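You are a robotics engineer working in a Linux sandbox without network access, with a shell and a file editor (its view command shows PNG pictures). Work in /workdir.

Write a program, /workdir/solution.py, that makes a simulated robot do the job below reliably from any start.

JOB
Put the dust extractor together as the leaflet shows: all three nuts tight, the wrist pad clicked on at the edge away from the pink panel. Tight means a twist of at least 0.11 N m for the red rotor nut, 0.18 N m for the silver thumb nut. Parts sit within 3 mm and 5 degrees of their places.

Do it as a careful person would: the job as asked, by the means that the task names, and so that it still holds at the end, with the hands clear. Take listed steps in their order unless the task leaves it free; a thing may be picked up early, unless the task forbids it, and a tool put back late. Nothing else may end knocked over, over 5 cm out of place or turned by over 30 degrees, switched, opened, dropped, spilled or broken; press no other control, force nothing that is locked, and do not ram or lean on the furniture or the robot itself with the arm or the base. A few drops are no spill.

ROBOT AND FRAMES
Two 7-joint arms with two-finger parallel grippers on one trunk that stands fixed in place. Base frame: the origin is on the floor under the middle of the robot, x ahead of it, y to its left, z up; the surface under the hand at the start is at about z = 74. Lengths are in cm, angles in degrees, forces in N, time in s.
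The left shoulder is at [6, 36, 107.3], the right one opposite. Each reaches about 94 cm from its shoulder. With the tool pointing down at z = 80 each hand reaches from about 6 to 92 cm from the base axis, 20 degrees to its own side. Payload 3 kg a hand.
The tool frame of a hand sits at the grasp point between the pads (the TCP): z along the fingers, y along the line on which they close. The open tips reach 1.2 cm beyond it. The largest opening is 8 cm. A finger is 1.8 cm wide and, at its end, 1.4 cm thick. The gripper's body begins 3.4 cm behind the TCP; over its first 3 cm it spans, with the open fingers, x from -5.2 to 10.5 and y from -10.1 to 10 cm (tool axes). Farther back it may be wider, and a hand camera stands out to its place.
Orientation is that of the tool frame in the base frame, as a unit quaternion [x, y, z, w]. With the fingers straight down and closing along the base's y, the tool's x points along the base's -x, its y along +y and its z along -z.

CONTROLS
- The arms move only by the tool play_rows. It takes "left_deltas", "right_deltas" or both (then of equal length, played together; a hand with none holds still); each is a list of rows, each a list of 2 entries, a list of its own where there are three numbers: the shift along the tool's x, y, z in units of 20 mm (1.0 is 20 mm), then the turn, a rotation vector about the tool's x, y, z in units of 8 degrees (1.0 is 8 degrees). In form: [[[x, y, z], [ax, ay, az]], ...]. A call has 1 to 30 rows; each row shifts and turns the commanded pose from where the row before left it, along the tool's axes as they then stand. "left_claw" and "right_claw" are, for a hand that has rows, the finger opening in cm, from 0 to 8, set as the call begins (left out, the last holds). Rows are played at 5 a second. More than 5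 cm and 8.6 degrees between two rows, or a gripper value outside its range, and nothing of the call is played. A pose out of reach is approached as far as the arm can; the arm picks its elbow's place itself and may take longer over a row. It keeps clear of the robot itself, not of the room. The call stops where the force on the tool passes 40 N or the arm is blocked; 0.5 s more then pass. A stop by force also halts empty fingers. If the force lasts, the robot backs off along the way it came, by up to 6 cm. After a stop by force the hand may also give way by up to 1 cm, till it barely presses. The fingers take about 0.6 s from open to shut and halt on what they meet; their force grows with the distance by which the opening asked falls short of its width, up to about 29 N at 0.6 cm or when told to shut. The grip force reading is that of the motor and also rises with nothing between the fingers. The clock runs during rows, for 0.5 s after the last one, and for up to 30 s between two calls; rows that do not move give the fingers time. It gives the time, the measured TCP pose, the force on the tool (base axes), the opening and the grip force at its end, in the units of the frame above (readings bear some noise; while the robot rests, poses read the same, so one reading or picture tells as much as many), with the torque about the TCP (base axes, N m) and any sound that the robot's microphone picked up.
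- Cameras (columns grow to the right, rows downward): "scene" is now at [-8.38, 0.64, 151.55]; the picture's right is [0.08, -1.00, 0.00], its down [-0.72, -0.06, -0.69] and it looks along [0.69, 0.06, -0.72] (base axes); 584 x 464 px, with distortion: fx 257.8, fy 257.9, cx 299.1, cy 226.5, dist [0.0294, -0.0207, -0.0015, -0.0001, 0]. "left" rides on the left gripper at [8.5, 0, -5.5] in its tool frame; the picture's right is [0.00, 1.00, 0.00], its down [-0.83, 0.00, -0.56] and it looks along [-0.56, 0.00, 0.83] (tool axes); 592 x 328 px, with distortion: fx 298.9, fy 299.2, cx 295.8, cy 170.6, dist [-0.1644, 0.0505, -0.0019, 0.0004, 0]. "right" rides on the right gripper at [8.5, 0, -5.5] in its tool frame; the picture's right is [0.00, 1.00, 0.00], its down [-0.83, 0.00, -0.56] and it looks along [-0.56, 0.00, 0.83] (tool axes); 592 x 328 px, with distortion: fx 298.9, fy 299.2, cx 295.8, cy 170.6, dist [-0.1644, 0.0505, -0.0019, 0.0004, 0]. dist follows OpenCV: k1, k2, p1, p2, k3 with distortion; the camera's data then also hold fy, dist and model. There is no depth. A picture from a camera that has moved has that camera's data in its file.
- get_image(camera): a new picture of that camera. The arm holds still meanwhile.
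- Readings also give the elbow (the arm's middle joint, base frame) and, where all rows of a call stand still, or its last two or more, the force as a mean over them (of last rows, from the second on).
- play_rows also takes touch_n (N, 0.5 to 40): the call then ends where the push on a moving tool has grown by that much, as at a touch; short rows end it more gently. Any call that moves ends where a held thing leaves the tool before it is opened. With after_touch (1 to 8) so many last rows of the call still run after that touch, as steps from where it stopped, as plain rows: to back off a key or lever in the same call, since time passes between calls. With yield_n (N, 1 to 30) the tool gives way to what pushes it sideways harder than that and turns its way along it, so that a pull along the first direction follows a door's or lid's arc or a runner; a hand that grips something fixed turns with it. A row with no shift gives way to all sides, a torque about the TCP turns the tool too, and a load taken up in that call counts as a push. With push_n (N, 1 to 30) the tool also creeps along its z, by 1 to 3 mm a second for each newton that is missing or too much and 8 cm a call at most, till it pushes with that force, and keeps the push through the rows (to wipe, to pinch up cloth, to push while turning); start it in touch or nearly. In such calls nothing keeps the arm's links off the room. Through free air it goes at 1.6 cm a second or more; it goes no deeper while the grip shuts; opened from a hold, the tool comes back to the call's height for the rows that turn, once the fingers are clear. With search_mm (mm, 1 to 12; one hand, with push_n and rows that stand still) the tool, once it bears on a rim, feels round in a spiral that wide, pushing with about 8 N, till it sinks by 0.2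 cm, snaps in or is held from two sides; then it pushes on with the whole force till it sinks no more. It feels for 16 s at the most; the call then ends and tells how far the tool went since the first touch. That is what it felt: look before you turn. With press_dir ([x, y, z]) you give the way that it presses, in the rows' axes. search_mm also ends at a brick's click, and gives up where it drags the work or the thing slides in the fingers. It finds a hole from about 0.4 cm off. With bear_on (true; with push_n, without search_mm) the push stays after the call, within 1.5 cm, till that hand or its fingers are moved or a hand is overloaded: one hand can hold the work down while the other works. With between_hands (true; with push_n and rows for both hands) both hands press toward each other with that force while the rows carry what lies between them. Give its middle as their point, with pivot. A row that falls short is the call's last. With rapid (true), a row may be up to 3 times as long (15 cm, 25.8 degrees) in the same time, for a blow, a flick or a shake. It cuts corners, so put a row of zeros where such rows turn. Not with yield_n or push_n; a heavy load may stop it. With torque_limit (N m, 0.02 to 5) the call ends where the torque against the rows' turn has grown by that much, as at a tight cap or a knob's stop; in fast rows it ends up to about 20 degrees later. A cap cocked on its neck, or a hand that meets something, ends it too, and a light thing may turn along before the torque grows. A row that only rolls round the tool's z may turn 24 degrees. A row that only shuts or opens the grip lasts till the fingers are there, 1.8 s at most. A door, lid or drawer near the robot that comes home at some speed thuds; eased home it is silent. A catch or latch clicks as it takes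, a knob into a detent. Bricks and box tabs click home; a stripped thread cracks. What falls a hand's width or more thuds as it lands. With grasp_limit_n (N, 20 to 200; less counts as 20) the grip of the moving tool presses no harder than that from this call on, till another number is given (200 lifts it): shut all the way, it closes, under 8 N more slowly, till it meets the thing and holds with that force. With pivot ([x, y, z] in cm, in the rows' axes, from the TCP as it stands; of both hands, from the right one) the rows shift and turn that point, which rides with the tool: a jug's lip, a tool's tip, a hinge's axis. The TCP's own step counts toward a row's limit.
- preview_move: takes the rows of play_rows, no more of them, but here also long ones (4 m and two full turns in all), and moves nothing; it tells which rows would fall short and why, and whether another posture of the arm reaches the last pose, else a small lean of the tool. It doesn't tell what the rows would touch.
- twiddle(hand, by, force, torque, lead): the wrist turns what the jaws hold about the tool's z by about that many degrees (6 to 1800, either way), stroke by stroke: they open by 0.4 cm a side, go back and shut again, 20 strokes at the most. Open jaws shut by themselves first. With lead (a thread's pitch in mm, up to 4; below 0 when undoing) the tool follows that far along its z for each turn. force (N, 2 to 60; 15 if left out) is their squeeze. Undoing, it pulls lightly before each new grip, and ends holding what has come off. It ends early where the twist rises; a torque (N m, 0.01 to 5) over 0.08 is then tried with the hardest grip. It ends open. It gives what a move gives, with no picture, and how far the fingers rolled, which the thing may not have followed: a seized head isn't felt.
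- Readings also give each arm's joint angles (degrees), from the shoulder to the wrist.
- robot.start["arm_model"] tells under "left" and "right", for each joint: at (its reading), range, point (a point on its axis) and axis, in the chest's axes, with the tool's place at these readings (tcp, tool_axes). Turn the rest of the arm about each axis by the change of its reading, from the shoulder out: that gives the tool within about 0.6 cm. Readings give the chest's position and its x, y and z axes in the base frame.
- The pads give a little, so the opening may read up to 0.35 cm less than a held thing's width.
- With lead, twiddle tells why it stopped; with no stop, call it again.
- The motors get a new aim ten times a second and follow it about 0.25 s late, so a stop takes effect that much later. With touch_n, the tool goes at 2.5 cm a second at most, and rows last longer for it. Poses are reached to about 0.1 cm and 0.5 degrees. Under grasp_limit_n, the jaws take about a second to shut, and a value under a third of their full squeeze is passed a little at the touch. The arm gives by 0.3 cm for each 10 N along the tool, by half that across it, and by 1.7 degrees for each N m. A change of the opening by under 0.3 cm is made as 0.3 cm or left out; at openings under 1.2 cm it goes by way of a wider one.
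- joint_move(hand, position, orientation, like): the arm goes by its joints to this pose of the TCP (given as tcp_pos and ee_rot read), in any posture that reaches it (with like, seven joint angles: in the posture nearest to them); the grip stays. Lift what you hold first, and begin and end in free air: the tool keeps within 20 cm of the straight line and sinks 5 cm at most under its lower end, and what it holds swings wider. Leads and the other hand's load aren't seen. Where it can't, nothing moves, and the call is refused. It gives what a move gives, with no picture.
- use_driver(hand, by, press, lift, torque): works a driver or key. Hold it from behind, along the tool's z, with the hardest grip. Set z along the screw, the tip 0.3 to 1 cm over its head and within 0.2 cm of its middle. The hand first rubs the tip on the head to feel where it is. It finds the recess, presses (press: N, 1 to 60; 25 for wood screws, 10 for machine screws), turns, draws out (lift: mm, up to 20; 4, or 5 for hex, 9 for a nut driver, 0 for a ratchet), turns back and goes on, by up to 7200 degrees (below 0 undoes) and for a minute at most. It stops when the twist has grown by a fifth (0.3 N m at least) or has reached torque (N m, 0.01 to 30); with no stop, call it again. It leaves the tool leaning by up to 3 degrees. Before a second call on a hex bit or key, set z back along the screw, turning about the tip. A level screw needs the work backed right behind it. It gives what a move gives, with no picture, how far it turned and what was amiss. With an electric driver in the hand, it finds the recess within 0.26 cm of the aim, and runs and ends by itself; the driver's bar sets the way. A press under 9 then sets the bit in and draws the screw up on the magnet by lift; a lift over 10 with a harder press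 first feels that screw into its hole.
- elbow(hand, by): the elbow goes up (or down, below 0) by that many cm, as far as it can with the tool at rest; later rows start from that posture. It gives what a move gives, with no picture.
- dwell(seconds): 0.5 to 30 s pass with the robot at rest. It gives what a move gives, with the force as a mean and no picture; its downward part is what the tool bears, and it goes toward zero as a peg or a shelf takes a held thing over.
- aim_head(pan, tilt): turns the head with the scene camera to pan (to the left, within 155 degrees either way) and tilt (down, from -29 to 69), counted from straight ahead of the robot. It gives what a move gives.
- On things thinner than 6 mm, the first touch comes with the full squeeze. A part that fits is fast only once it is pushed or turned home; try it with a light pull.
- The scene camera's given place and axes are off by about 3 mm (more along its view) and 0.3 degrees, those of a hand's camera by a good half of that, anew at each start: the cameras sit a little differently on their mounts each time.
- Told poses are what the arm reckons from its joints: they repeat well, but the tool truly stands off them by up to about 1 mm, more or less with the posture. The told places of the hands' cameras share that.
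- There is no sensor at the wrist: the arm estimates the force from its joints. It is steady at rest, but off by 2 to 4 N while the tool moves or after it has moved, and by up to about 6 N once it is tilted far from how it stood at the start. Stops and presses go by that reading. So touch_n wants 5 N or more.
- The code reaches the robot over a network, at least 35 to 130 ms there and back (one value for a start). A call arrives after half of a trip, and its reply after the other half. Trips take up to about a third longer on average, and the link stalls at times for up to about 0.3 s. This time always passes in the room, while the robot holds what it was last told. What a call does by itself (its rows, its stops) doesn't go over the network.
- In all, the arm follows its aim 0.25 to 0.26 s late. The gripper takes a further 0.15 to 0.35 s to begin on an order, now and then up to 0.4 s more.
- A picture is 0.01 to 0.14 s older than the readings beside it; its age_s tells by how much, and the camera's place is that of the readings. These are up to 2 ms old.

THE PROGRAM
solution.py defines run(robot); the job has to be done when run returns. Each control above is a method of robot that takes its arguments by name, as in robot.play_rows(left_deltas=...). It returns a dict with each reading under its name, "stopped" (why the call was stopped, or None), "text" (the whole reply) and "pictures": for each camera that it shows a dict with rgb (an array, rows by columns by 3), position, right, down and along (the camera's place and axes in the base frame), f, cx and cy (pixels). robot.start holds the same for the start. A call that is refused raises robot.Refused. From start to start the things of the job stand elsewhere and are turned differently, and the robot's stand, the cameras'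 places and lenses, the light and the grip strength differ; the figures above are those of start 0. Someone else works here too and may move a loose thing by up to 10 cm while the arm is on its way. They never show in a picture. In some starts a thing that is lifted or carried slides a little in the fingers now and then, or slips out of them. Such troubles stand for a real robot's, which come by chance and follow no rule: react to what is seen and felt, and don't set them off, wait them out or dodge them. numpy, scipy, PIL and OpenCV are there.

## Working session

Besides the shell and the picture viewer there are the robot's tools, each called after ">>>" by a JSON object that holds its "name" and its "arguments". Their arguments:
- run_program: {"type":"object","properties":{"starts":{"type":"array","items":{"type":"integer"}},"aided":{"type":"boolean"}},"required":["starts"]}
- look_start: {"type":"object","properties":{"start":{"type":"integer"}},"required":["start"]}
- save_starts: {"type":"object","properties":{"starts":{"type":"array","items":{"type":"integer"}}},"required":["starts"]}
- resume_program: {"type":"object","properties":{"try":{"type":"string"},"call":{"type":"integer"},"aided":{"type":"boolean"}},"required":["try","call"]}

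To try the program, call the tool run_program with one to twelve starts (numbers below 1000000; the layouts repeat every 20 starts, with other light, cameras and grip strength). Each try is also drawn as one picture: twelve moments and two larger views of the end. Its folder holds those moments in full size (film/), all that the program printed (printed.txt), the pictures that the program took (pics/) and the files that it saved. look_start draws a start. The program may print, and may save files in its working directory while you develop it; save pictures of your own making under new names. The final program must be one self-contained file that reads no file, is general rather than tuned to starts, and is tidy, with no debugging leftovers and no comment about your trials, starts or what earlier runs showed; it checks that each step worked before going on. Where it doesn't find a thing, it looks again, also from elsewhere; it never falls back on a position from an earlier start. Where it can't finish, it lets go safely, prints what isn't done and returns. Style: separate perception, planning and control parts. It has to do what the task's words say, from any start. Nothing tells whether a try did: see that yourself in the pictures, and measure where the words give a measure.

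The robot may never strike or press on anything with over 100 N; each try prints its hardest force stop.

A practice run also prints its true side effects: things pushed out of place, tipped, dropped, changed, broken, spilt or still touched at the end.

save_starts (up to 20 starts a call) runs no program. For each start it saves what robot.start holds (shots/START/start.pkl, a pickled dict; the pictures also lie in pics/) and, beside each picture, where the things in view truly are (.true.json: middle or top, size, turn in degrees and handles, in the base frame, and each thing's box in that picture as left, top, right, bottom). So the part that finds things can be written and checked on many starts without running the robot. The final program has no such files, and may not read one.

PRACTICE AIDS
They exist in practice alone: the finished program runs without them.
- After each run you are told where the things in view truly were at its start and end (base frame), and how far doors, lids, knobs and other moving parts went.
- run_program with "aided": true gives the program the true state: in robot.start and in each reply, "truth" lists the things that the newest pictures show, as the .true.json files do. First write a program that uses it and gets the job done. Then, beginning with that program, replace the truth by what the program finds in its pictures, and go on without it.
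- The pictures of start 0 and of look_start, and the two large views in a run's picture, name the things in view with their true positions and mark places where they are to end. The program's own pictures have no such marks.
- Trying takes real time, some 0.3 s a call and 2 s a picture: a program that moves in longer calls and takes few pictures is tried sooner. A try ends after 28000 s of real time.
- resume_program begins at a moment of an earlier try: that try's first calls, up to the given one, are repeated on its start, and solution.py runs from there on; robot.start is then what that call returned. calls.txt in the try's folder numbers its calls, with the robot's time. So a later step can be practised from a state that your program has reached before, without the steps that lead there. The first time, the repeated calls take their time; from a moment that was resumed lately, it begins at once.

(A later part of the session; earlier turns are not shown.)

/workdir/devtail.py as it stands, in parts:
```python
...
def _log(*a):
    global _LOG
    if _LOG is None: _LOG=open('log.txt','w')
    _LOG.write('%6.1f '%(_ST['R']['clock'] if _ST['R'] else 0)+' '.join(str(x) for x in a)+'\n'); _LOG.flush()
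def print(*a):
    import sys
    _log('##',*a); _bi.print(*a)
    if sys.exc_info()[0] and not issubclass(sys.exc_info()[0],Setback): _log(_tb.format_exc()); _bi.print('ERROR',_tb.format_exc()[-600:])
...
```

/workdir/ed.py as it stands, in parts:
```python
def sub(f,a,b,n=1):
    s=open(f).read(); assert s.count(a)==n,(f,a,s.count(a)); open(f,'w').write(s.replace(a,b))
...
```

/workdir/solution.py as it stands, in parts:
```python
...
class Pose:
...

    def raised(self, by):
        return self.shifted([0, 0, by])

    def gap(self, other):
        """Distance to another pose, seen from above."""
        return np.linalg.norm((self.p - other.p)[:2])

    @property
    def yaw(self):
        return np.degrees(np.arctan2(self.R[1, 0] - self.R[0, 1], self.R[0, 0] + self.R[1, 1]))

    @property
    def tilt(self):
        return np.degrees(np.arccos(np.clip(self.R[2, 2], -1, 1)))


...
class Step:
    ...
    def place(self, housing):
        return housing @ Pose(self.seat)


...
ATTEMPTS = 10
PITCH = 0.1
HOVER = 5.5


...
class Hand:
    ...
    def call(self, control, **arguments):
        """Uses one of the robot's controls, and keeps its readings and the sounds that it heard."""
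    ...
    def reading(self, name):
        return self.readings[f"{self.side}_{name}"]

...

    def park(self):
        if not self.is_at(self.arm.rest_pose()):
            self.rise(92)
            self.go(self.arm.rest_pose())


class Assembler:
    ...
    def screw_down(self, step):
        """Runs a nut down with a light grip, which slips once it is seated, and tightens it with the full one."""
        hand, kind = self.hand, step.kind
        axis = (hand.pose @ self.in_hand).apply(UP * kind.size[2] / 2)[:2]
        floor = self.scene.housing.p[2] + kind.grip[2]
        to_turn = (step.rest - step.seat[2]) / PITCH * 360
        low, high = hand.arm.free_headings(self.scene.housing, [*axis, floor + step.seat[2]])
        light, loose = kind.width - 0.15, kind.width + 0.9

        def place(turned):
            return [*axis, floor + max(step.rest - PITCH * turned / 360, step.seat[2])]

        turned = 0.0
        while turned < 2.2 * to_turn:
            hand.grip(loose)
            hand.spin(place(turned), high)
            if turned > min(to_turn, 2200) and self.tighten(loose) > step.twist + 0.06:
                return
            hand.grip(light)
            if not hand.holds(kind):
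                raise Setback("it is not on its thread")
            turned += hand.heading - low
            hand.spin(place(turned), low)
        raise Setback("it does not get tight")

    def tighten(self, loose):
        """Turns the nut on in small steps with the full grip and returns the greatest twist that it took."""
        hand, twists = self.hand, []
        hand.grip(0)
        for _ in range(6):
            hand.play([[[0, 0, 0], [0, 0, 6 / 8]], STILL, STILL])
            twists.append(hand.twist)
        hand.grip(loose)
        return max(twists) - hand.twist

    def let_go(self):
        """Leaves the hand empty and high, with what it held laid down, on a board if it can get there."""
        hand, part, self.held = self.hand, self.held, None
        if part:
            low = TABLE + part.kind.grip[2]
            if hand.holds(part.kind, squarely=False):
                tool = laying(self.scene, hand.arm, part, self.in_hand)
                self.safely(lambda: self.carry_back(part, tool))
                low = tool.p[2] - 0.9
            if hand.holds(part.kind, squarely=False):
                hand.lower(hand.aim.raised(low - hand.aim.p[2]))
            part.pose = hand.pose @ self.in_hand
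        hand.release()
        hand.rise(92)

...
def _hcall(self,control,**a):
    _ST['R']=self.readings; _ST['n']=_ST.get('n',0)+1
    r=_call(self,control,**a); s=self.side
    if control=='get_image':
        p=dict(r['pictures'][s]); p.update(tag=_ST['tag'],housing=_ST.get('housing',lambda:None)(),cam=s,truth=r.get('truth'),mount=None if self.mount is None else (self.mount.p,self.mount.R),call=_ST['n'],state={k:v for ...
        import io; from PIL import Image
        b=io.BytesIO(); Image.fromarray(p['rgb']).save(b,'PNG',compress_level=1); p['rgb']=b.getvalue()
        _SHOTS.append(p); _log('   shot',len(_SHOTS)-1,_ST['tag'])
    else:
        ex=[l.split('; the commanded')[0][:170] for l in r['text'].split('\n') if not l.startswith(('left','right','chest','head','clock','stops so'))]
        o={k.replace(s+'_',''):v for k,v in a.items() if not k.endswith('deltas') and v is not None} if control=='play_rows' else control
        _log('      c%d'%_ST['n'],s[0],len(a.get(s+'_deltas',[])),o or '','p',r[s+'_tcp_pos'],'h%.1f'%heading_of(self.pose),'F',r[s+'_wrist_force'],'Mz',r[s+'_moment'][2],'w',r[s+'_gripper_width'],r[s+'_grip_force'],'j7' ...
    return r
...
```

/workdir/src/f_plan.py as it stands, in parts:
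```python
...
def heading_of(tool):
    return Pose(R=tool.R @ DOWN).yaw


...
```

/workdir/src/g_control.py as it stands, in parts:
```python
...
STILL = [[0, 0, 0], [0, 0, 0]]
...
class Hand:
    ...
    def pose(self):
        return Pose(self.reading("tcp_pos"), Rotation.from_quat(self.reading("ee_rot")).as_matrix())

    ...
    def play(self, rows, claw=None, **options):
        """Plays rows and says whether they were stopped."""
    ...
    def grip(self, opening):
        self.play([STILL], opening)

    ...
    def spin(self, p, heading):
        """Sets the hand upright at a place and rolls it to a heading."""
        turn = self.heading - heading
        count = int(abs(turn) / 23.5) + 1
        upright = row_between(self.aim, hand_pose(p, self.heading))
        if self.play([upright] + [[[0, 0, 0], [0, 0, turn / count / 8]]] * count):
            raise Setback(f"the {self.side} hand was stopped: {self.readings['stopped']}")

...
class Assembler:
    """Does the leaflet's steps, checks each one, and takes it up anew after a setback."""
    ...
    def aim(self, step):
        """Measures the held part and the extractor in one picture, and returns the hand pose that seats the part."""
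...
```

```bash
cd /workdir && ls runs | tail -5; ls runs/044_start406; sed -n 338,360p runs/044_start406/calls.txt; W=200 ./L2 044_start406 "c343 " 6 22 | cut -c1-200; ls runs/016_start12 runs/006_start12; cat x1.py | head -60
```

```text
048_start615
048_start616
048_start617
048_start618
048_start619
calls.txt
film
film.png
log.txt
pics
printed.txt
shots.pkl
solution.py
338 594.4 s play_rows
339 597.1 s play_rows
340 598.1 s play_rows
341 600.8 s play_rows
342 602.2 s play_rows
343 605.0 s play_rows
344 606.4 s play_rows
345 609.2 s play_rows
346 610.6 s play_rows
347 613.4 s play_rows
348 614.4 s play_rows
349 615.5 s play_rows
350 616.7 s play_rows
351 617.8 s play_rows
352 619.0 s play_rows
353 620.1 s play_rows
354 621.3 s play_rows
355 623.2 s play_rows
356 625.1 s play_rows
357 628.2 s play_rows
358 629.7 s play_rows
359 632.4 s play_rows
360 633.6 s play_rows
592.4 c337 l 11 p [65.57, 2.53, 83.24] h-159.4 F [0.3, 0.7, 0.6] w 2.52 18.8 j7 -116.3 ey 28.51 
594.4 c338 l 1 {'claw': 3.37} p [65.55, 2.5, 83.3] h-159.4 F [0.1, 1.3, 0.3] w 3.34 0.0 j7 -116.3 ey 28.51 
597.1 c339 l 11 p [65.56, 2.53, 83.31] h65.1 F [-0.4, 1.1, -0.4] w 3.34 0.0 j7 84.6 ey 18.69 
598.1 c340 l 1 {'claw': 2.3200000000000003} p [65.53, 2.48, 83.31] h64.5 F [-4.6, 0.8, 1.1] w 2.5 18.7 j7 84.4 ey 18.6 
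600.8 c341 l 11 p [65.55, 2.54, 83.23] h-159.8 F [-0.9, 4.2, 0.3] w 2.47 18.0 j7 -116.1 ey 28.78 
602.2 c342 l 1 {'claw': 3.37} p [65.56, 2.47, 83.27] h-159.3 F [-0.7, 0.0, 0.2] w 3.38 0.0 j7 -115.7 ey 28.68 
605.0 c343 l 11 p [65.53, 2.52, 83.28] h65.0 F [-1.2, -0.8, 0.2] w 3.38 0.0 j7 85.5 ey 18.92 
606.4 c344 l 1 {'claw': 2.3200000000000003} p [65.53, 2.49, 83.28] h64.7 F [-0.6, -0.6, 0.0] w 2.52 19.0 j7 85.2 ey 18.92 
609.2 c345 l 11 p [65.54, 2.55, 83.22] h-159.4 F [-1.5, 1.5, 0.1] w 2.54 16.8 j7 -116.2 ey 28.61 
610.6 c346 l 1 {'claw': 3.37} p [65.54, 2.55, 83.22] h-159.4 F [-1.3, 0.6, 0.2] w 3.34 0.0 j7 -116.2 ey 28.61 
613.4 c347 l 11 p [65.56, 2.51, 83.2] h65.3 F [-0.9, 0.4, -0.1] w 3.34 0.1 j7 85.1 ey 18.69 
614.4 c348 l 1 {'claw': 0} p [65.55, 2.51, 83.2] h64.5 F [0.9, -0.4, -0.2] w 2.47 28.4 j7 84.5 ey 18.69 
615.5 c349 l 3 p [65.55, 2.51, 83.2] h59.1 F [1.7, -0.1, 0.2] w 2.47 27.8 j7 79.8 ey 18.9 
616.7 c350 l 3 p [65.56, 2.54, 83.19] h53.0 F [-2.3, 0.7, 2.3] w 2.47 28.3 j7 74.3 ey 19.2 
617.8 c351 l 3 p [65.48, 2.51, 83.18] h46.9 F [-1.3, -1.4, 1.0] w 2.52 27.9 j7 68.9 ey 19.5 
619.0 c352 l 3 p [65.56, 2.59, 83.18] h40.9 F [-2.9, 2.6, 2.8] w 2.52 28.6 j7 63.5 ey 19.8 
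620.1 c353 l 3 p [65.48, 2.52, 83.19] h34.6 F [-3.6, 1.4, 0.6] w 2.5 28.2 j7 57.6 ey 20.09 
621.3 c354 l 3 p [65.54, 2.58, 83.17] h29.0 F [-1.2, 3.2, 1.9] w 2.47 28.2 j7 52.5 ey 20.4 
623.2 c355 l 1 {'claw': 3.37} p [65.53, 2.58, 83.16] h28.8 F [0.7, 0.3, 0.6] w 3.36 0.1 j7 52.4 ey 20.4 
623.2 twist 0.140
625.1 c356 l 1 {'claw': 2.3200000000000003} p [65.54, 2.58, 83.16] h28.7 F [2.5, -0.5, 0.6] w 2.47 16.7 j7 52.4 ey 20.4 
628.2 c357 l 9 p [65.52, 2.49, 83.24] h-159.4 F [0.1, 1.0, -0.1] w 2.52 15.6 j7 -115.7 ey 28.82 
629.7 c358 l 1 {'claw': 3.37} p [65.52, 2.49, 83.25] h-159.4 F [-0.5, 1.3, 0.3] w 3.41 0.1 j7 -115.7 ey 28.82 
632.4 c359 l 11 p [65.61, 2.5, 83.25] h65.1 F [-0.4, 0.6, 0.0] w 3.41 0.0 j7 85.5 ey 18.89 
633.6 c360 l 1 {'claw': 0} p [65.59, 2.52, 83.14] h64.4 F [1.9, 1.0, 0.6] w 2.5 27.8 j7 84.9 ey 18.89 
634.8 c361 l 3 p [65.59, 2.52, 83.14] h58.7 F [-3.1, 1.5, 2.4] w 2.47 28.1 j7 79.9 ey 19.1 
635.9 c362 l 3 p [65.56, 2.46, 83.16] h53.1 F [-3.4, 0.5, 2.6] w 2.47 27.9 j7 75.0 ey 19.41 
637.1 c363 l 3 p [65.61, 2.54, 83.15] h47.0 F [2.7, -0.4, 0.2] w 2.52 27.8 j7 69.4 ey 19.7 
638.2 c364 l 3 p [65.56, 2.5, 83.15] h40.9 F [-0.6, 0.7, 1.0] w 2.52 27.8 j7 64.0 ey 19.9 
runs/006_start12:
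calls.txt
film
film.png
log.txt
pics
printed.txt
solution.py

runs/016_start12:
calls.txt
film
film.png
log.txt
pics
printed.txt
shots.pkl
solution.py
def run(robot):
    A=Assembler(robot); L,R=A.hands['left'],A.hands['right']; _ST['R']=L.readings
    rng=np.random.default_rng(int(L.pose.p[0]*100))
    for side in ('left','right'):
        H=A.use(side)
        for i in range(9):
            p=np.array([rng.uniform(57,70),rng.uniform(-6,6),90.0]); h=H.arm.bearing(p)+rng.uniform(-50,50)
            H.go(hand_pose(p+[-6,H.arm.sign*12,0],h+15),2.5); H.go(hand_pose(p,h),2.5)
            T=hand_pose(p+[*rng.normal(0,0.12,2),0],h+rng.normal(0,0.5)); out=[]
            def err(): return [*np.round((H.pose.p-T.p)[:2],2).tolist(),round(float(nearest_angle(heading_of(H.pose)-heading_of(T))),1)]
            step=(0.15,0.3,0.6)[i%3]
            T=T.raised(-0.5); H.travel(T,2.0); out.append(err())
            for k in range(4):
                T=T.raised(-step); e=err()
                H.travel(Pose([*(H.aim.p[:2]-e[:2]),T.p[2]],rotation([0,0,-e[2]])@H.aim.R),2.0); out.append(err())
            H.travel(H.aim.raised(-1.0),0.25,touch_n=6); out.append(err())
            _log('E',side,step,out)
```

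```bash
cd /workdir && for r in 006 007 008 016; do echo "== $r"; grep -i "twiddle\|rolled\|twist" runs/${r}_start12/log.txt | cut -c1-520 | head -8; done
```

```text
== 006
tw t 60.9 p [65.54, -1.76, 79.29] yaw -27.2 F [0.4, 0.0, 0.0] M [-0.08, 0.15, -0.03] w 3.78 0.0 ['fingers rolled: 90.0', 'strokes: 2']
fingers rolled: 90.0
strokes: 2 ['stopped', 'text', 'clock', 'left_tcp_pos', 'left_ee_rot', 'left_wrist_force', 'left_mean force', 'left_moment', 'left_gripper_width', 'left_grip_force', 'left_joint angles', 'left_elbow', 'right_tcp_pos', 'right_ee_rot', 'right_wrist_force', 'right_mean force', 'right_moment', 'right_gripper_width', 'right_grip_force', 'right_joint angles', 'right_elbow', 'chest position', 'chest axes', 'head pan, tilt', 'fingers rolled', 'strokes', 'truth', 'pictures']
tw t 71.9 p [65.46, -1.69, 79.23] yaw -29.8 F [0.3, -0.3, 0.4] M [-0.02, 0.16, 0.06] w 3.81 0.0 ['fingers rolled: 90.0', 'strokes: 2']
tw t 83.1 p [65.52, -1.75, 79.22] yaw -30.3 F [0.6, 0.6, 0.5] M [-0.17, 0.2, 0.05] w 3.81 0.0 ['fingers rolled: 90.0', 'strokes: 2']
tw t 94.0 p [65.51, -1.75, 79.2] yaw -30.0 F [1.1, 0.1, 0.2] M [-0.1, 0.19, 0.02] w 3.81 0.0 ['fingers rolled: 90.0', 'strokes: 2']
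== 007
tw 12.8 t 105.3 p [65.44, -1.69, 79.14] yaw -49.9 F [0.9, -0.2, 0.5] M [-0.04, 0.12, 0.0] w 3.81 0.0 ['fingers rolled: 110.0', 'strokes: 2']
tw 13.1 t 115.1 p [65.43, -1.66, 79.17] yaw -47.1 F [1.6, -0.2, -0.4] M [-0.04, 0.19, -0.01] w 3.85 0.0 ['fingers rolled: 110.0', 'strokes: 2']
tw 15.3 t 125.7 p [65.44, -1.68, 79.13] yaw -46.6 F [0.4, -0.5, -0.5] M [0.07, 0.12, -0.08] w 3.78 0.1 ['fingers rolled: 110.0', 'strokes: 2']
tw 14.0 t 135.2 p [65.43, -1.69, 79.1] yaw -47.4 F [0.4, -0.6, -0.5] M [0.06, 0.04, 0.03] w 3.81 0.1 ['fingers rolled: 110.0', 'strokes: 2']
tw 13.1 t 144.8 p [65.47, -1.72, 79.08] yaw -46.8 F [1.0, 0.0, -0.2] M [-0.14, 0.2, -0.09] w 3.81 0.2 ['fingers rolled: 110.0', 'strokes: 2']
tw 17.9 t 154.6 p [65.43, -1.66, 79.07] yaw -47.3 F [1.4, 0.2, -0.3] M [-0.03, 0.23, 0.05] w 3.78 0.0 ['fingers rolled: 110.0', 'strokes: 2']
tw 13.3 t 164.4 p [65.42, -1.68, 79.05] yaw -46.9 F [0.6, -0.7, -0.4] M [0.03, 0.22, 0.01] w 3.81 0.1 ['fingers rolled: 110.0', 'strokes: 2']
tw 13.3 t 174.2 p [65.47, -1.72, 79.06] yaw -47.0 F [0.5, -0.2, -0.2] M [-0.15, 0.23, 0.02] w 3.81 0.1 ['fingers rolled: 110.0', 'strokes: 2']
== 008
== 016
0 held twist -0.02
1 held twist 0.02
2 held twist -0.05
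3 held twist 0.07
4 held twist -0.03
5 held twist -0.01
6 held twist 0.04
7 held twist -0.02
```

```bash
cd /workdir && cat > x7.py <<'EOF'
# dev harness: what twiddle tells about a nut, against its true turn
def run(robot):
    A=Assembler(robot); H=A.hands['left']; _ST['R']=H.readings
    def yaw():
        r=robot.get_image(camera='left')
        T=sorted([t for t in r['truth'] if t['name']=='silver thumb nut'],key=lambda t:np.linalg.norm(np.array(t['centre'][:2])-H.pose.p[:2]))
        hs=[t for t in r['truth'] if t['name'].endswith('housing')]
        return (T[0]['yaw'],T[0]['centre'][2],hs[0]['yaw'] if hs else None)
    _log('start',yaw())
    for k in range(7):
        r=robot.twiddle(hand='left',by=100,force=20,torque=0.22,lead=1); H.readings.update(r); H.aim=H.pose
        _log('tw',[l for l in r['text'].split('\n') if not l.startswith(('left','right','chest','head'))],r['left_tcp_pos'],'%.1f'%heading_of(H.pose),yaw())
        H.grip(3.37); H.spin(H.aim.p,65)
    for k in range(14):
        H.grip(0); H.play([[[0,0,0],[0,0,1.5]],STILL,STILL]); a=H.twist; H.grip(3.37); b=H.twist
        _log('diff %.2f'%(a-b),yaw())
EOF
./mk x7.py
```

```text
(no output)
```

>>> {"name": "resume_program", "arguments": {"try": "044_start406", "call": 347, "aided": true}}

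```text
start 406: the program ran to its end; ended at 769 s after 85 calls; force stops 0; side effects: none; picture: runs/049_start406/film.png
truly, at the start (base frame, cm): extractor housing middle [70.3, -8.9, 78.6], turned 92.0 degrees; extractor rotor middle [50.3, 13.5, 75.7], turned -136.0 degrees; filter frame middle [73.6, 20.0, 76.2], turned -90.0 degrees; filter cartridge middle [58.4, -27.4, 76.0], turned -88.0 degrees; filter cartridge middle [56.6, -35.6, 76.0], turned -90.0 degrees; extractor grille middle [73.6, -35.0, 75.6], turned -90.0 degrees; red rotor nut middle [49.3, 26.0, 75.3], turned 63.0 degrees; silver thumb nut middle [58.1, 27.5, 75.4], turned -90.0 degrees; silver thumb nut middle [63.6, 27.5, 75.4], turned -90.0 degrees; wrist pad middle [56.6, -43.8, 75.9], turned 0.0 degrees; filter board middle [65.6, -35.0, 74.4], turned -90.0 degrees; door lever middle [23.8, 57.2, 102.1], turned to -0.0 degrees (shut 0.0, open 40.0); rotor board middle [65.6, 20.0, 74.4], turned -90.0 degrees; dust extractor leaflet middle [93.6, 4.8, 87.3], turned -89.0 degrees
truly, at the end (base frame, cm): extractor housing middle [65.5, -5.0, 78.6], turned 90.0 degrees; filter frame middle [65.5, -4.9, 80.0], turned -90.0 degrees; filter cartridge middle [65.4, -8.3, 80.1], turned -91.0 degrees; filter cartridge middle [65.6, -1.7, 80.1], turned -90.0 degrees; extractor grille middle [65.5, -4.9, 82.2], turned 90.0 degrees; silver thumb nut middle [65.5, 2.6, 82.3], turned -139.0 degrees; silver thumb nut middle [63.6, 27.5, 75.4], turned -90.0 degrees; wrist pad middle [56.6, -43.8, 75.9], turned 0.0 degrees; rotor board middle [65.6, 20.0, 74.4], turned -90.0 degrees; dust extractor leaflet middle [93.6, 4.8, 87.3], turned -89.0 degrees; filter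 board middle [65.6, -35.0, 74.4], turned -90.0 degrees; black powder jar middle [74.6, -59.0, 76.1], turned -90.0 degrees; yellow powder jar middle [81.1, -59.0, 76.1], turned -90.0 degrees; purple powder jar middle [74.6, -65.5, 76.1], turned -90.0 degrees
truly, parts that move: door lever turns from 0 (shut) to 40 (open) degrees: -0 at the start, -0 to -0 on the way, -0 at the end
```

```bash
cd /workdir && grep -v "^ *[0-9.]* *c[0-9]" runs/049_start406/log.txt | cut -c1-420
```

```text
 613.4 start (-128.0, 82.3, 89.0)
 622.2 tw ['clock: 622.2', 'fingers rolled: 100.0', 'strokes: 2'] [65.55, 2.64, 83.16] -35.3 (-128.0, 82.3, 89.0)
 647.6 tw ['clock: 647.6', 'fingers rolled: 61.0', 'strokes: 4', 'stopped: the twist at the wrist rose to the torque asked for'] [65.54, 2.62, 83.18] 3.1 (-130.0, 82.3, 89.0)
 661.6 tw ['clock: 661.6', 'fingers rolled: 2.0', 'strokes: 2', 'stopped: the twist at the wrist rose to the torque asked for'] [65.58, 2.68, 83.15] 63.9 (-130.0, 82.3, 89.0)
 675.9 tw ['clock: 675.9', 'fingers rolled: 2.0', 'strokes: 2', 'stopped: the twist at the wrist rose to the torque asked for'] [65.57, 2.65, 83.13] 62.3 (-130.0, 82.3, 89.0)
 689.6 tw ['clock: 689.6', 'fingers rolled: 1.0', 'strokes: 2', 'stopped: the twist at the wrist rose to the torque asked for'] [65.58, 2.67, 83.12] 63.3 (-130.0, 82.3, 89.0)
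 703.5 tw ['clock: 703.5', 'fingers rolled: 1.0', 'strokes: 2', 'stopped: the twist at the wrist rose to the torque asked for'] [65.55, 2.65, 83.07] 62.7 (-131.0, 82.3, 89.0)
 717.2 tw ['clock: 717.2', 'fingers rolled: 2.0', 'strokes: 2', 'stopped: the twist at the wrist rose to the torque asked for'] [65.55, 2.66, 83.06] 61.8 (-131.0, 82.3, 89.0)
 722.6 diff 0.24 (-137.0, 82.3, 89.0)
 726.2 diff 0.05 (-137.0, 82.3, 89.0)
 729.8 diff 0.12 (-137.0, 82.3, 89.0)
 733.4 diff 0.17 (-138.0, 82.3, 89.0)
 736.9 diff 0.02 (-138.0, 82.3, 90.0)
 740.3 diff 0.33 (-138.0, 82.3, 90.0)
 743.8 diff 0.07 (-138.0, 82.3, 90.0)
 747.4 diff -0.15 (-138.0, 82.3, 90.0)
 750.9 diff 0.36 (-139.0, 82.3, 90.0)
 754.5 diff 0.06 (-139.0, 82.3, 90.0)
 758.0 diff 0.26 (-139.0, 82.3, 90.0)
 761.6 diff 0.13 (-139.0, 82.3, 90.0)
 765.1 diff -0.02 (-139.0, 82.3, 90.0)
 768.5 diff 0.19 (-139.0, 82.3, 90.0)
```

```bash
cd /workdir && grep -l -i "crack" runs/*/log.txt | head; cat ed.py; python3 - <<'EOF'
from ed import *
sub(g,'''    @property
    def twist(self):
        return self.reading("moment")[2]

''','')
sub(g,'''    def park(self):
''','''    def stands_twist(self, twist):
        """Turns the nut between the fingers on a little, and says whether it took that twist."""
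        reply = self.call("twiddle", hand=self.side, by=40, force=60, torque=twist, lead=10 * PITCH)
        self.aim = self.pose
        return "rose to the torque" in reply["text"]

    def park(self):
''')
sub(g,'''            if turned > min(to_turn, 2200) and self.tighten(loose) > step.twist + 0.06:
                return
''','''            if turned > min(to_turn, 2200) and hand.stands_twist(step.twist + TWIST_MARGIN):
                hand.spin(place(turned), high)
                hand.grip(0)
                hand.play([[[0, 0, 0], [0, 0, 0.4]]] * 12)
                return
''')
s=open(g).read(); i=s.index('    def tighten(self'); j=s.index('    def let_go(self')
open(g,'w').write(s[:i]+s[j:])
sub(g,'PITCH = 0.1\n','PITCH = 0.1\nTWIST_MARGIN = 0.04\n')
sub(t,"o={k.replace(s+'_',''):v","o={k.replace(s+'_',''):v")
EOF
./mk && sed -i 's/turned > min(to_turn, 2200) and/turned > -1 and/' solution.py && grep -n "turned > " solution.py
```

```text
def sub(f,a,b,n=1):
    s=open(f).read(); assert s.count(a)==n,(f,a,s.count(a)); open(f,'w').write(s.replace(a,b))
def between(f,a,b,new):
    s=open(f).read(); i=s.index(a); j=s.index(b,i); open(f,'w').write(s[:i]+new+s[j:])
a,b,c,d,e,f,g=['/workdir/src/'+n+'.py' for n in 'a_geometry b_models c_view d_search e_scene f_plan g_control'.split()]
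t='/workdir/devtail.py'
1884:            if turned > -1 and hand.stands_twist(step.twist + TWIST_MARGIN):
```

>>> {"name": "run_program", "arguments": {"starts": [406,413,404,611,617,402], "aided": true}}

```text
start 406: the program ran to its end; ended at 1101 s after 511 calls; force stops 0; side effects: none; picture: runs/050_start406/film.png
truly, at the start (base frame, cm): extractor housing middle [70.3, -8.9, 78.6], turned 92.0 degrees; extractor rotor middle [50.3, 13.5, 75.7], turned -136.0 degrees; filter frame middle [73.6, 20.0, 76.2], turned -90.0 degrees; filter cartridge middle [58.4, -27.4, 76.0], turned -88.0 degrees; filter cartridge middle [56.6, -35.6, 76.0], turned -90.0 degrees; extractor grille middle [73.6, -35.0, 75.6], turned -90.0 degrees; red rotor nut middle [49.3, 26.0, 75.3], turned 63.0 degrees; silver thumb nut middle [58.1, 27.5, 75.4], turned -90.0 degrees; silver thumb nut middle [63.6, 27.5, 75.4], turned -90.0 degrees; wrist pad middle [56.6, -43.8, 75.9], turned 0.0 degrees; filter board middle [65.6, -35.0, 74.4], turned -90.0 degrees; door lever middle [23.8, 57.2, 102.1], turned to -0.0 degrees (shut 0.0, open 40.0); rotor board middle [65.6, 20.0, 74.4], turned -90.0 degrees; dust extractor leaflet middle [93.6, 4.8, 87.3], turned -89.0 degrees
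truly, at the end (base frame, cm): extractor housing middle [65.5, -5.2, 78.6], turned 93.0 degrees; filter frame middle [65.6, -5.3, 80.0], turned -87.0 degrees; filter cartridge middle [65.7, -8.5, 80.1], turned -87.0 degrees; filter cartridge middle [65.3, -1.9, 80.1], turned -86.0 degrees; extractor grille middle [65.5, -5.2, 82.2], turned 94.0 degrees; silver thumb nut middle [66.0, -12.8, 82.3], turned -148.0 degrees; silver thumb nut middle [65.1, 2.4, 82.3], turned -122.0 degrees; wrist pad middle [60.3, -5.5, 82.9], turned 94.0 degrees; filter board middle [65.6, -35.0, 74.4], turned -90.0 degrees; rotor board middle [65.6, 20.0, 74.4], turned -90.0 degrees; door lever middle [23.8, 57.2, 102.1], turned to -0.0 degrees (shut 0.0, open 40.0); black powder jar middle [74.6, -59.0, 76.1], turned -90.0 degrees; yellow powder jar middle [81.1, -59.0, 76.1], turned -90.0 degrees; purple powder jar middle [74.6, -65.5, 76.1], turned -90.0 degrees
truly, parts that move: door lever turns from 0 (shut) to 40 (open) degrees: -0 at the start, -0 to -0 on the way, -0 at the end
silver nut: the left hand was stopped: stopped in row 6 (left hand): the held thing left the tool; the commanded pose is now the measured one
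wrist pad: the right hand was stopped: stopped in row 9 (right hand): the held thing left the tool; the commanded pose is now the measured one
The extractor is assembled.

start 413: the program ran to its end; ended at 1098 s after 508 calls; force stops 0; side effects: none; picture: runs/050_start413/film.png
truly, at the start (base frame, cm): extractor housing middle [56.9, -1.6, 78.6], turned -100.0 degrees; extractor rotor middle [41.6, 23.2, 75.7], turned 176.0 degrees; filter frame middle [61.3, 27.7, 76.2], turned 92.0 degrees; filter cartridge middle [40.6, -18.7, 76.0], turned 12.0 degrees; filter cartridge middle [41.6, -30.6, 76.0], turned -90.0 degrees; extractor grille middle [60.8, -34.2, 75.6], turned 121.0 degrees; red rotor nut middle [34.2, 34.3, 75.3], turned -134.0 degrees; silver thumb nut middle [43.1, 32.5, 75.4], turned -90.0 degrees; silver thumb nut middle [48.6, 32.5, 75.4], turned -90.0 degrees; wrist pad middle [41.6, -38.8, 75.9], turned 0.0 degrees; rotor board middle [50.6, 25.0, 74.4], turned -90.0 degrees; dust extractor leaflet middle [83.2, 4.1, 87.3], turned -92.0 degrees; filter board middle [50.6, -30.0, 74.4], turned -90.0 degrees; purple towel middle [85.1, -33.6, 76.1], its own corners [[92.0, -31.5, 74.3], [87.4, -23.2, 74.3], [76.8, -23.9, 76.6], [75.4, -48.5, 75.3]], 32% lying open
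truly, at the end (base frame, cm): extractor housing middle [55.2, -1.8, 78.6], turned -102.0 degrees; filter frame middle [55.2, -1.7, 80.0], turned 79.0 degrees; filter cartridge middle [55.8, 1.4, 80.1], turned -101.0 degrees; filter cartridge middle [54.6, -5.0, 80.1], turned -101.0 degrees; extractor grille middle [55.2, -1.7, 82.2], turned -101.0 degrees; silver thumb nut middle [53.6, -9.2, 82.3], turned -157.0 degrees; silver thumb nut middle [56.7, 5.7, 82.3], turned -147.0 degrees; wrist pad middle [60.3, -2.8, 82.9], turned 79.0 degrees; filter board middle [50.6, -30.0, 74.4], turned -90.0 degrees; rotor board middle [50.6, 25.0, 74.4], turned -90.0 degrees; black powder jar middle [59.6, -54.0, 76.1], turned -90.0 degrees; yellow powder jar middle [66.1, -54.0, 76.1], turned -90.0 degrees; purple powder jar middle [59.6, -60.5, 76.1], turned -90.0 degrees; green lacquer bottle middle [72.6, -54.0, 77.4], turned -90.0 degrees; beige powder jar middle [66.1, -60.5, 76.1], turned -90.0 degrees; orange lacquer bottle middle [72.6, -60.5, 77.4], turned -90.0 degrees
rotor: the left hand was stopped: stopped in row 4 (left hand): the held thing left the tool; the commanded pose is now the measured one
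The extractor is assembled.

start 404: the program ran to its end; ended at 1010 s after 466 calls; force stops 0; side effects: none; picture: runs/050_start404/film.png
truly, at the start (base frame, cm): extractor housing middle [68.1, -9.6, 78.6], turned -136.0 degrees; extractor rotor middle [51.1, 10.1, 75.7], turned 177.0 degrees; filter frame middle [73.6, 20.0, 76.2], turned -90.0 degrees; filter cartridge middle [56.6, -26.8, 76.0], turned -90.0 degrees; filter cartridge middle [56.6, -35.6, 76.0], turned -90.0 degrees; extractor grille middle [77.0, -38.2, 75.6], turned 1.0 degrees; red rotor nut middle [50.4, 21.5, 75.3], turned -112.0 degrees; silver thumb nut middle [58.1, 27.5, 75.4], turned -90.0 degrees; silver thumb nut middle [63.6, 27.5, 75.4], turned -90.0 degrees; wrist pad middle [56.6, -43.8, 75.9], turned 0.0 degrees; filter board middle [65.6, -35.0, 74.4], turned -90.0 degrees; rotor board middle [65.6, 20.0, 74.4], turned -90.0 degrees; door lever middle [23.8, 57.2, 102.1], turned to -0.0 degrees (shut 0.0, open 40.0); dust extractor leaflet middle [99.0, 0.1, 87.3], turned -96.0 degrees
truly, at the end (base frame, cm): extractor housing middle [66.1, -9.0, 78.6], turned -139.0 degrees; filter frame middle [66.1, -8.9, 80.0], turned -139.0 degrees; filter cartridge middle [68.5, -6.8, 80.1], turned -139.0 degrees; filter cartridge middle [63.6, -11.1, 80.1], turned -140.0 degrees; extractor grille middle [66.1, -8.9, 82.2], turned -139.0 degrees; silver thumb nut middle [60.3, -13.9, 82.3], turned -153.0 degrees; silver thumb nut middle [71.9, -4.0, 82.3], turned -149.0 degrees; wrist pad middle [69.5, -12.9, 82.9], turned 41.0 degrees; filter board middle [65.6, -35.0, 74.4], turned -90.0 degrees; rotor board middle [65.6, 20.0, 74.4],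 turned -90.0 degrees; door lever middle [23.8, 57.2, 102.1], turned to -0.0 degrees (shut 0.0, open 40.0); black powder jar middle [74.6, -59.0, 76.1], turned -90.0 degrees; yellow powder jar middle [81.1, -59.0, 76.1], turned -90.0 degrees; purple powder jar middle [74.6, -65.5, 76.1], turned -90.0 degrees
truly, parts that move: door lever turns from 0 (shut) to 40 (open) degrees: -0 at the start, -0 to -0 on the way, -0 at the end
The extractor is assembled.

start 611: the program ran to its end; ended at 1067 s after 487 calls; force stops 0; side effects: none; picture: runs/050_start611/film.png
truly, at the start (base frame, cm): extractor housing middle [73.6, -5.8, 78.6], turned -92.0 degrees; extractor rotor middle [59.3, 13.5, 75.7], turned -139.0 degrees; filter frame middle [78.7, 19.3, 76.2], turned -92.0 degrees; filter cartridge middle [62.0, -23.7, 76.0], turned -31.0 degrees; filter cartridge middle [60.9, -35.7, 76.0], turned -88.0 degrees; extractor grille middle [80.7, -38.2, 75.6], turned -70.0 degrees; red rotor nut middle [55.9, 25.3, 75.3], turned 17.0 degrees; silver thumb nut middle [63.4, 27.2, 75.4], turned -92.0 degrees; silver thumb nut middle [68.0, 31.2, 75.1], turned -121.0 degrees; wrist pad middle [63.6, -45.0, 75.9], turned -134.0 degrees; filter board middle [69.8, -34.8, 74.4], turned -88.0 degrees; rotor board middle [70.7, 19.5, 74.4], turned -92.0 degrees; door lever middle [28.8, 57.2, 102.1], turned to -0.0 degrees (shut 0.0, open 40.0)
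truly, at the end (base frame, cm): extractor housing middle [66.7, -4.1, 78.6], turned -90.0 degrees; filter frame middle [66.6, -4.0, 80.0], turned -90.0 degrees; filter cartridge middle [66.7, -0.7, 80.1], turned -90.0 degrees; filter cartridge middle [66.6, -7.3, 80.1], turned -90.0 degrees; extractor grille middle [66.6, -4.1, 82.2], turned -90.0 degrees; silver thumb nut middle [66.6, -11.7, 82.3], turned -155.0 degrees; silver thumb nut middle [66.7, 3.5, 82.3], turned -88.0 degrees; wrist pad middle [71.8, -4.1, 82.9], turned -90.0 degrees; filter board middle [69.8, -34.8, 74.4], turned -88.0 degrees; door lever middle [28.8, 57.2, 102.1], turned to -0.0 degrees (shut 0.0, open 40.0); rotor board middle [70.7, 19.5, 74.4], turned -92.0 degrees; black powder jar middle [79.6, -59.0, 76.1], turned -90.0 degrees
truly, parts that move: door lever turns from 0 (shut) to 40 (open) degrees: -0 at the start, -0 to -0 on the way, -0 at the end
silver nut: it leans and is laid flat first
The extractor is assembled.

start 617: the program ran to its end; ended at 980 s after 457 calls; force stops 0; side effects: none; picture: runs/050_start617/film.png
truly, at the start (base frame, cm): extractor housing middle [61.6, -6.2, 78.6], turned 30.0 degrees; extractor rotor middle [54.8, 14.1, 75.7], turned 139.0 degrees; filter frame middle [73.6, 20.0, 76.2], turned -90.0 degrees; filter cartridge middle [55.8, -25.3, 76.0], turned -88.0 degrees; filter cartridge middle [56.1, -34.1, 76.0], turned -88.0 degrees; extractor grille middle [76.7, -37.2, 75.6], turned -69.0 degrees; red rotor nut middle [50.9, 30.7, 75.3], turned 8.0 degrees; silver thumb nut middle [58.1, 27.5, 75.4], turned -90.0 degrees; silver thumb nut middle [63.6, 27.5, 75.4], turned -90.0 degrees; wrist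 pad middle [56.4, -42.3, 75.9], turned 2.0 degrees; filter board middle [65.1, -33.2, 74.4], turned -88.0 degrees; rotor board middle [65.6, 20.0, 74.4], turned -90.0 degrees; door lever middle [23.8, 57.2, 102.1], turned to -0.0 degrees (shut 0.0, open 40.0)
truly, at the end (base frame, cm): extractor housing middle [63.2, -4.6, 78.6], turned 29.0 degrees; filter frame middle [63.2, -4.5, 80.0], turned -151.0 degrees; filter cartridge middle [60.4, -6.2, 80.1], turned -150.0 degrees; filter cartridge middle [66.1, -2.9, 80.1], turned -151.0 degrees; extractor grille middle [63.2, -4.5, 82.2], turned 29.0 degrees; silver thumb nut middle [69.8, -0.8, 82.3], turned -140.0 degrees; silver thumb nut middle [56.6, -8.3, 82.3], turned -160.0 degrees; wrist pad middle [60.6, 0.0, 82.9], turned 29.0 degrees; filter board middle [65.1, -33.2, 74.4], turned -88.0 degrees; rotor board middle [65.6, 20.0, 74.4], turned -90.0 degrees; door lever middle [23.8, 57.2, 102.1], turned to -0.0 degrees (shut 0.0, open 40.0); black powder jar middle [74.6, -59.0, 76.1], turned -90.0 degrees; yellow powder jar middle [81.1, -59.0, 76.1], turned -90.0 degrees; purple powder jar middle [74.6, -65.5, 76.1], turned -90.0 degrees
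truly, parts that move: door lever turns from 0 (shut) to 40 (open) degrees: -0 at the start, -0 to -0 on the way, -0 at the end
The extractor is assembled.

start 402: the program ran to its end; ended at 1064 s after 511 calls; force stops 0; side effects: none; picture: runs/050_start402/film.png
truly, at the start (base frame, cm): extractor housing middle [71.2, -8.0, 78.6], turned -90.0 degrees; extractor rotor middle [56.9, 15.7, 75.7], turned -11.0 degrees; filter frame middle [78.0, 16.8, 76.2], turned 2.0 degrees; filter cartridge middle [61.5, -24.7, 76.0], turned -92.0 degrees; filter cartridge middle [61.2, -33.5, 76.0], turned -92.0 degrees; extractor grille middle [80.3, -37.1, 75.6], turned -11.0 degrees; red rotor nut middle [57.6, 27.5, 75.3], turned -90.0 degrees; silver thumb nut middle [63.1, 27.5, 75.4], turned -90.0 degrees; silver thumb nut middle [68.7, 29.0, 75.4], turned 40.0 degrees; wrist pad middle [60.9, -41.7, 75.9], turned -2.0 degrees; filter board middle [70.2, -33.2, 74.4], turned -92.0 degrees; door lever middle [28.8, 57.2, 102.1], turned to -0.0 degrees (shut 0.0, open 40.0); rotor board middle [70.6, 20.0, 74.4], turned -90.0 degrees
truly, at the end (base frame, cm): extractor housing middle [66.2, -4.1, 78.6], turned -89.0 degrees; filter frame middle [66.2, -4.2, 80.0], turned 92.0 degrees; filter cartridge middle [66.1, -0.9, 80.1], turned -89.0 degrees; filter cartridge middle [66.3, -7.5, 80.1], turned -88.0 degrees; extractor grille middle [66.2, -4.2, 82.2], turned -88.0 degrees; silver thumb nut middle [66.4, -11.7, 82.3], turned -153.0 degrees; silver thumb nut middle [66.0, 3.5, 82.3], turned -11.0 degrees; wrist pad middle [71.4, -4.0, 82.9], turned 92.0 degrees; filter board middle [70.2, -33.2, 74.4], turned -92.0 degrees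; door lever middle [28.8, 57.2, 102.1], turned to -0.0 degrees (shut 0.0, open 40.0); rotor board middle [70.6, 20.0, 74.4], turned -90.0 degrees; black powder jar middle [79.6, -59.0, 76.1], turned -90.0 degrees
truly, parts that move: door lever turns from 0 (shut) to 40 (open) degrees: -0 at the start, -0 to -0 on the way, -0 at the end
cartridge: it is not seen on its seat
silver nut: it has moved
The extractor is assembled.
```

```bash
cd /workdir && cat > DB <<'EOF'
#!/usr/bin/env python3
import glob,re,sys,numpy as np
for d in sorted(sum((glob.glob('runs/%s_start*'%r) for r in sys.argv[1:]),[])):
    try: L=open(d+'/log.txt').read().split('\n')
    except: continue
    y0=None; s=''; gf=0; tw=''; h0=None
    for i,l in enumerate(L):
        m=re.search(r'track_held (red|silver) nut',l)
        if m: part=m[1]; tw=''; h0=None; y0=0
        m=re.search(r'track_held (red|silver) nut .* T\[.* y(\S+) t',l)
        if m: y0=float(m[2])
        m=re.search(r'track_level .* T\[.* y(\S+) t',l)
        if m and y0 is not None and h0 is None: h0=float(m[1])
        if m: h1=float(m[1])
        if ' twiddle ' in l:
            r=re.search(r'rolled: ([-\d.]+)',l); tw+=('!%.0f '%float(r[1]) if 'rose to the torque' in l else '?%s '%l.split('stopped')[1][:60] if 'stopped' in l else '.')
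        if "{'claw': 0}" in l: gf=max(gf,float(re.search(r' w \S+ (\S+)',l)[1]))
        m=re.search(r'seated (True|False) (?:T\[\S+ \S+ (\S+) y(\S+) t)?',l)
        if m and y0 is not None and tw:
            dl=((y0-h0)-(float(m[3])-h1)+90)%360-90 if m[3] and h0 is not None else np.nan
            s+=' | %s %4.0f %s z%s %s'%(part[:3],dl,tw,m[2],m[1][0]); y0=None
    print(d[5:],'gf %.0f'%gf,s)
EOF
chmod +x DB; ./DB 050; ./DA 044 045 048 | grep "406\|413\|404\|611\|617\|402"
```

```text
050_start402 gf 35  | red    0 ....................!1  z77.3 T | sil   31 ..........!2  z81.7 T | sil   35 ..........!21  z81.7 T
050_start404 gf 37  | red    3 ....................!2  z77.3 T | sil   33 ..........!2  z81.7 T | sil   34 ..........!1  z81.7 T
050_start406 gf 29  | red    0 ....................!1  z77.3 T | sil   30 ..........!2  z81.7 T | sil   32 ..........!2  z81.7 T
050_start413 gf 32  | red    0 ....................!0  z77.3 T | sil   31 ..........!2  z81.7 T | sil   32 ..........!2  z81.7 T
050_start611 gf 36  | red    0 ....................!1  z77.3 T | sil   33 ..........!2  z81.7 T | sil   33 ..........!1  z81.7 T
050_start617 gf 38  | red    0 ....................!1  z77.3 T | sil   33 ..........!2  z81.7 T | sil   35 ..........!1  z81.7 T
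044_start402 gf 33  | red    0 n1 m0.11 z77.3 | sil   33 n3 m0.13 z81.7 | sil   30 n1 m0.07 z81.7
044_start404 gf 37  | red    0 n1 m0.18 z77.3 | sil   27 n1 m0.21 z81.7 | sil   35 n2 m0.13 z81.7
044_start406 gf 28  | red    0 n1 m0.27 z77.3 | sil   35 n3 m0.09 z81.7 | sil   34 n2 m0.11 z81.7
045_start413 gf 31  | red    0 n1 m0.24 z77.3 | sil   18 n1 m0.15 z81.7 | sil   32 n1 m0.13 z81.7
048_start611 gf 35  | red    0 n1 m0.23 z77.3 | sil   34 n2 m0.13 z81.7 | sil   34 n1 m0.26 z81.7
048_start617 gf 38  | red    1 n1 m0.25 z77.3 | sil   36 n6 m0.11 z81.7 | sil   35 n1 m0.26 z81.7
```

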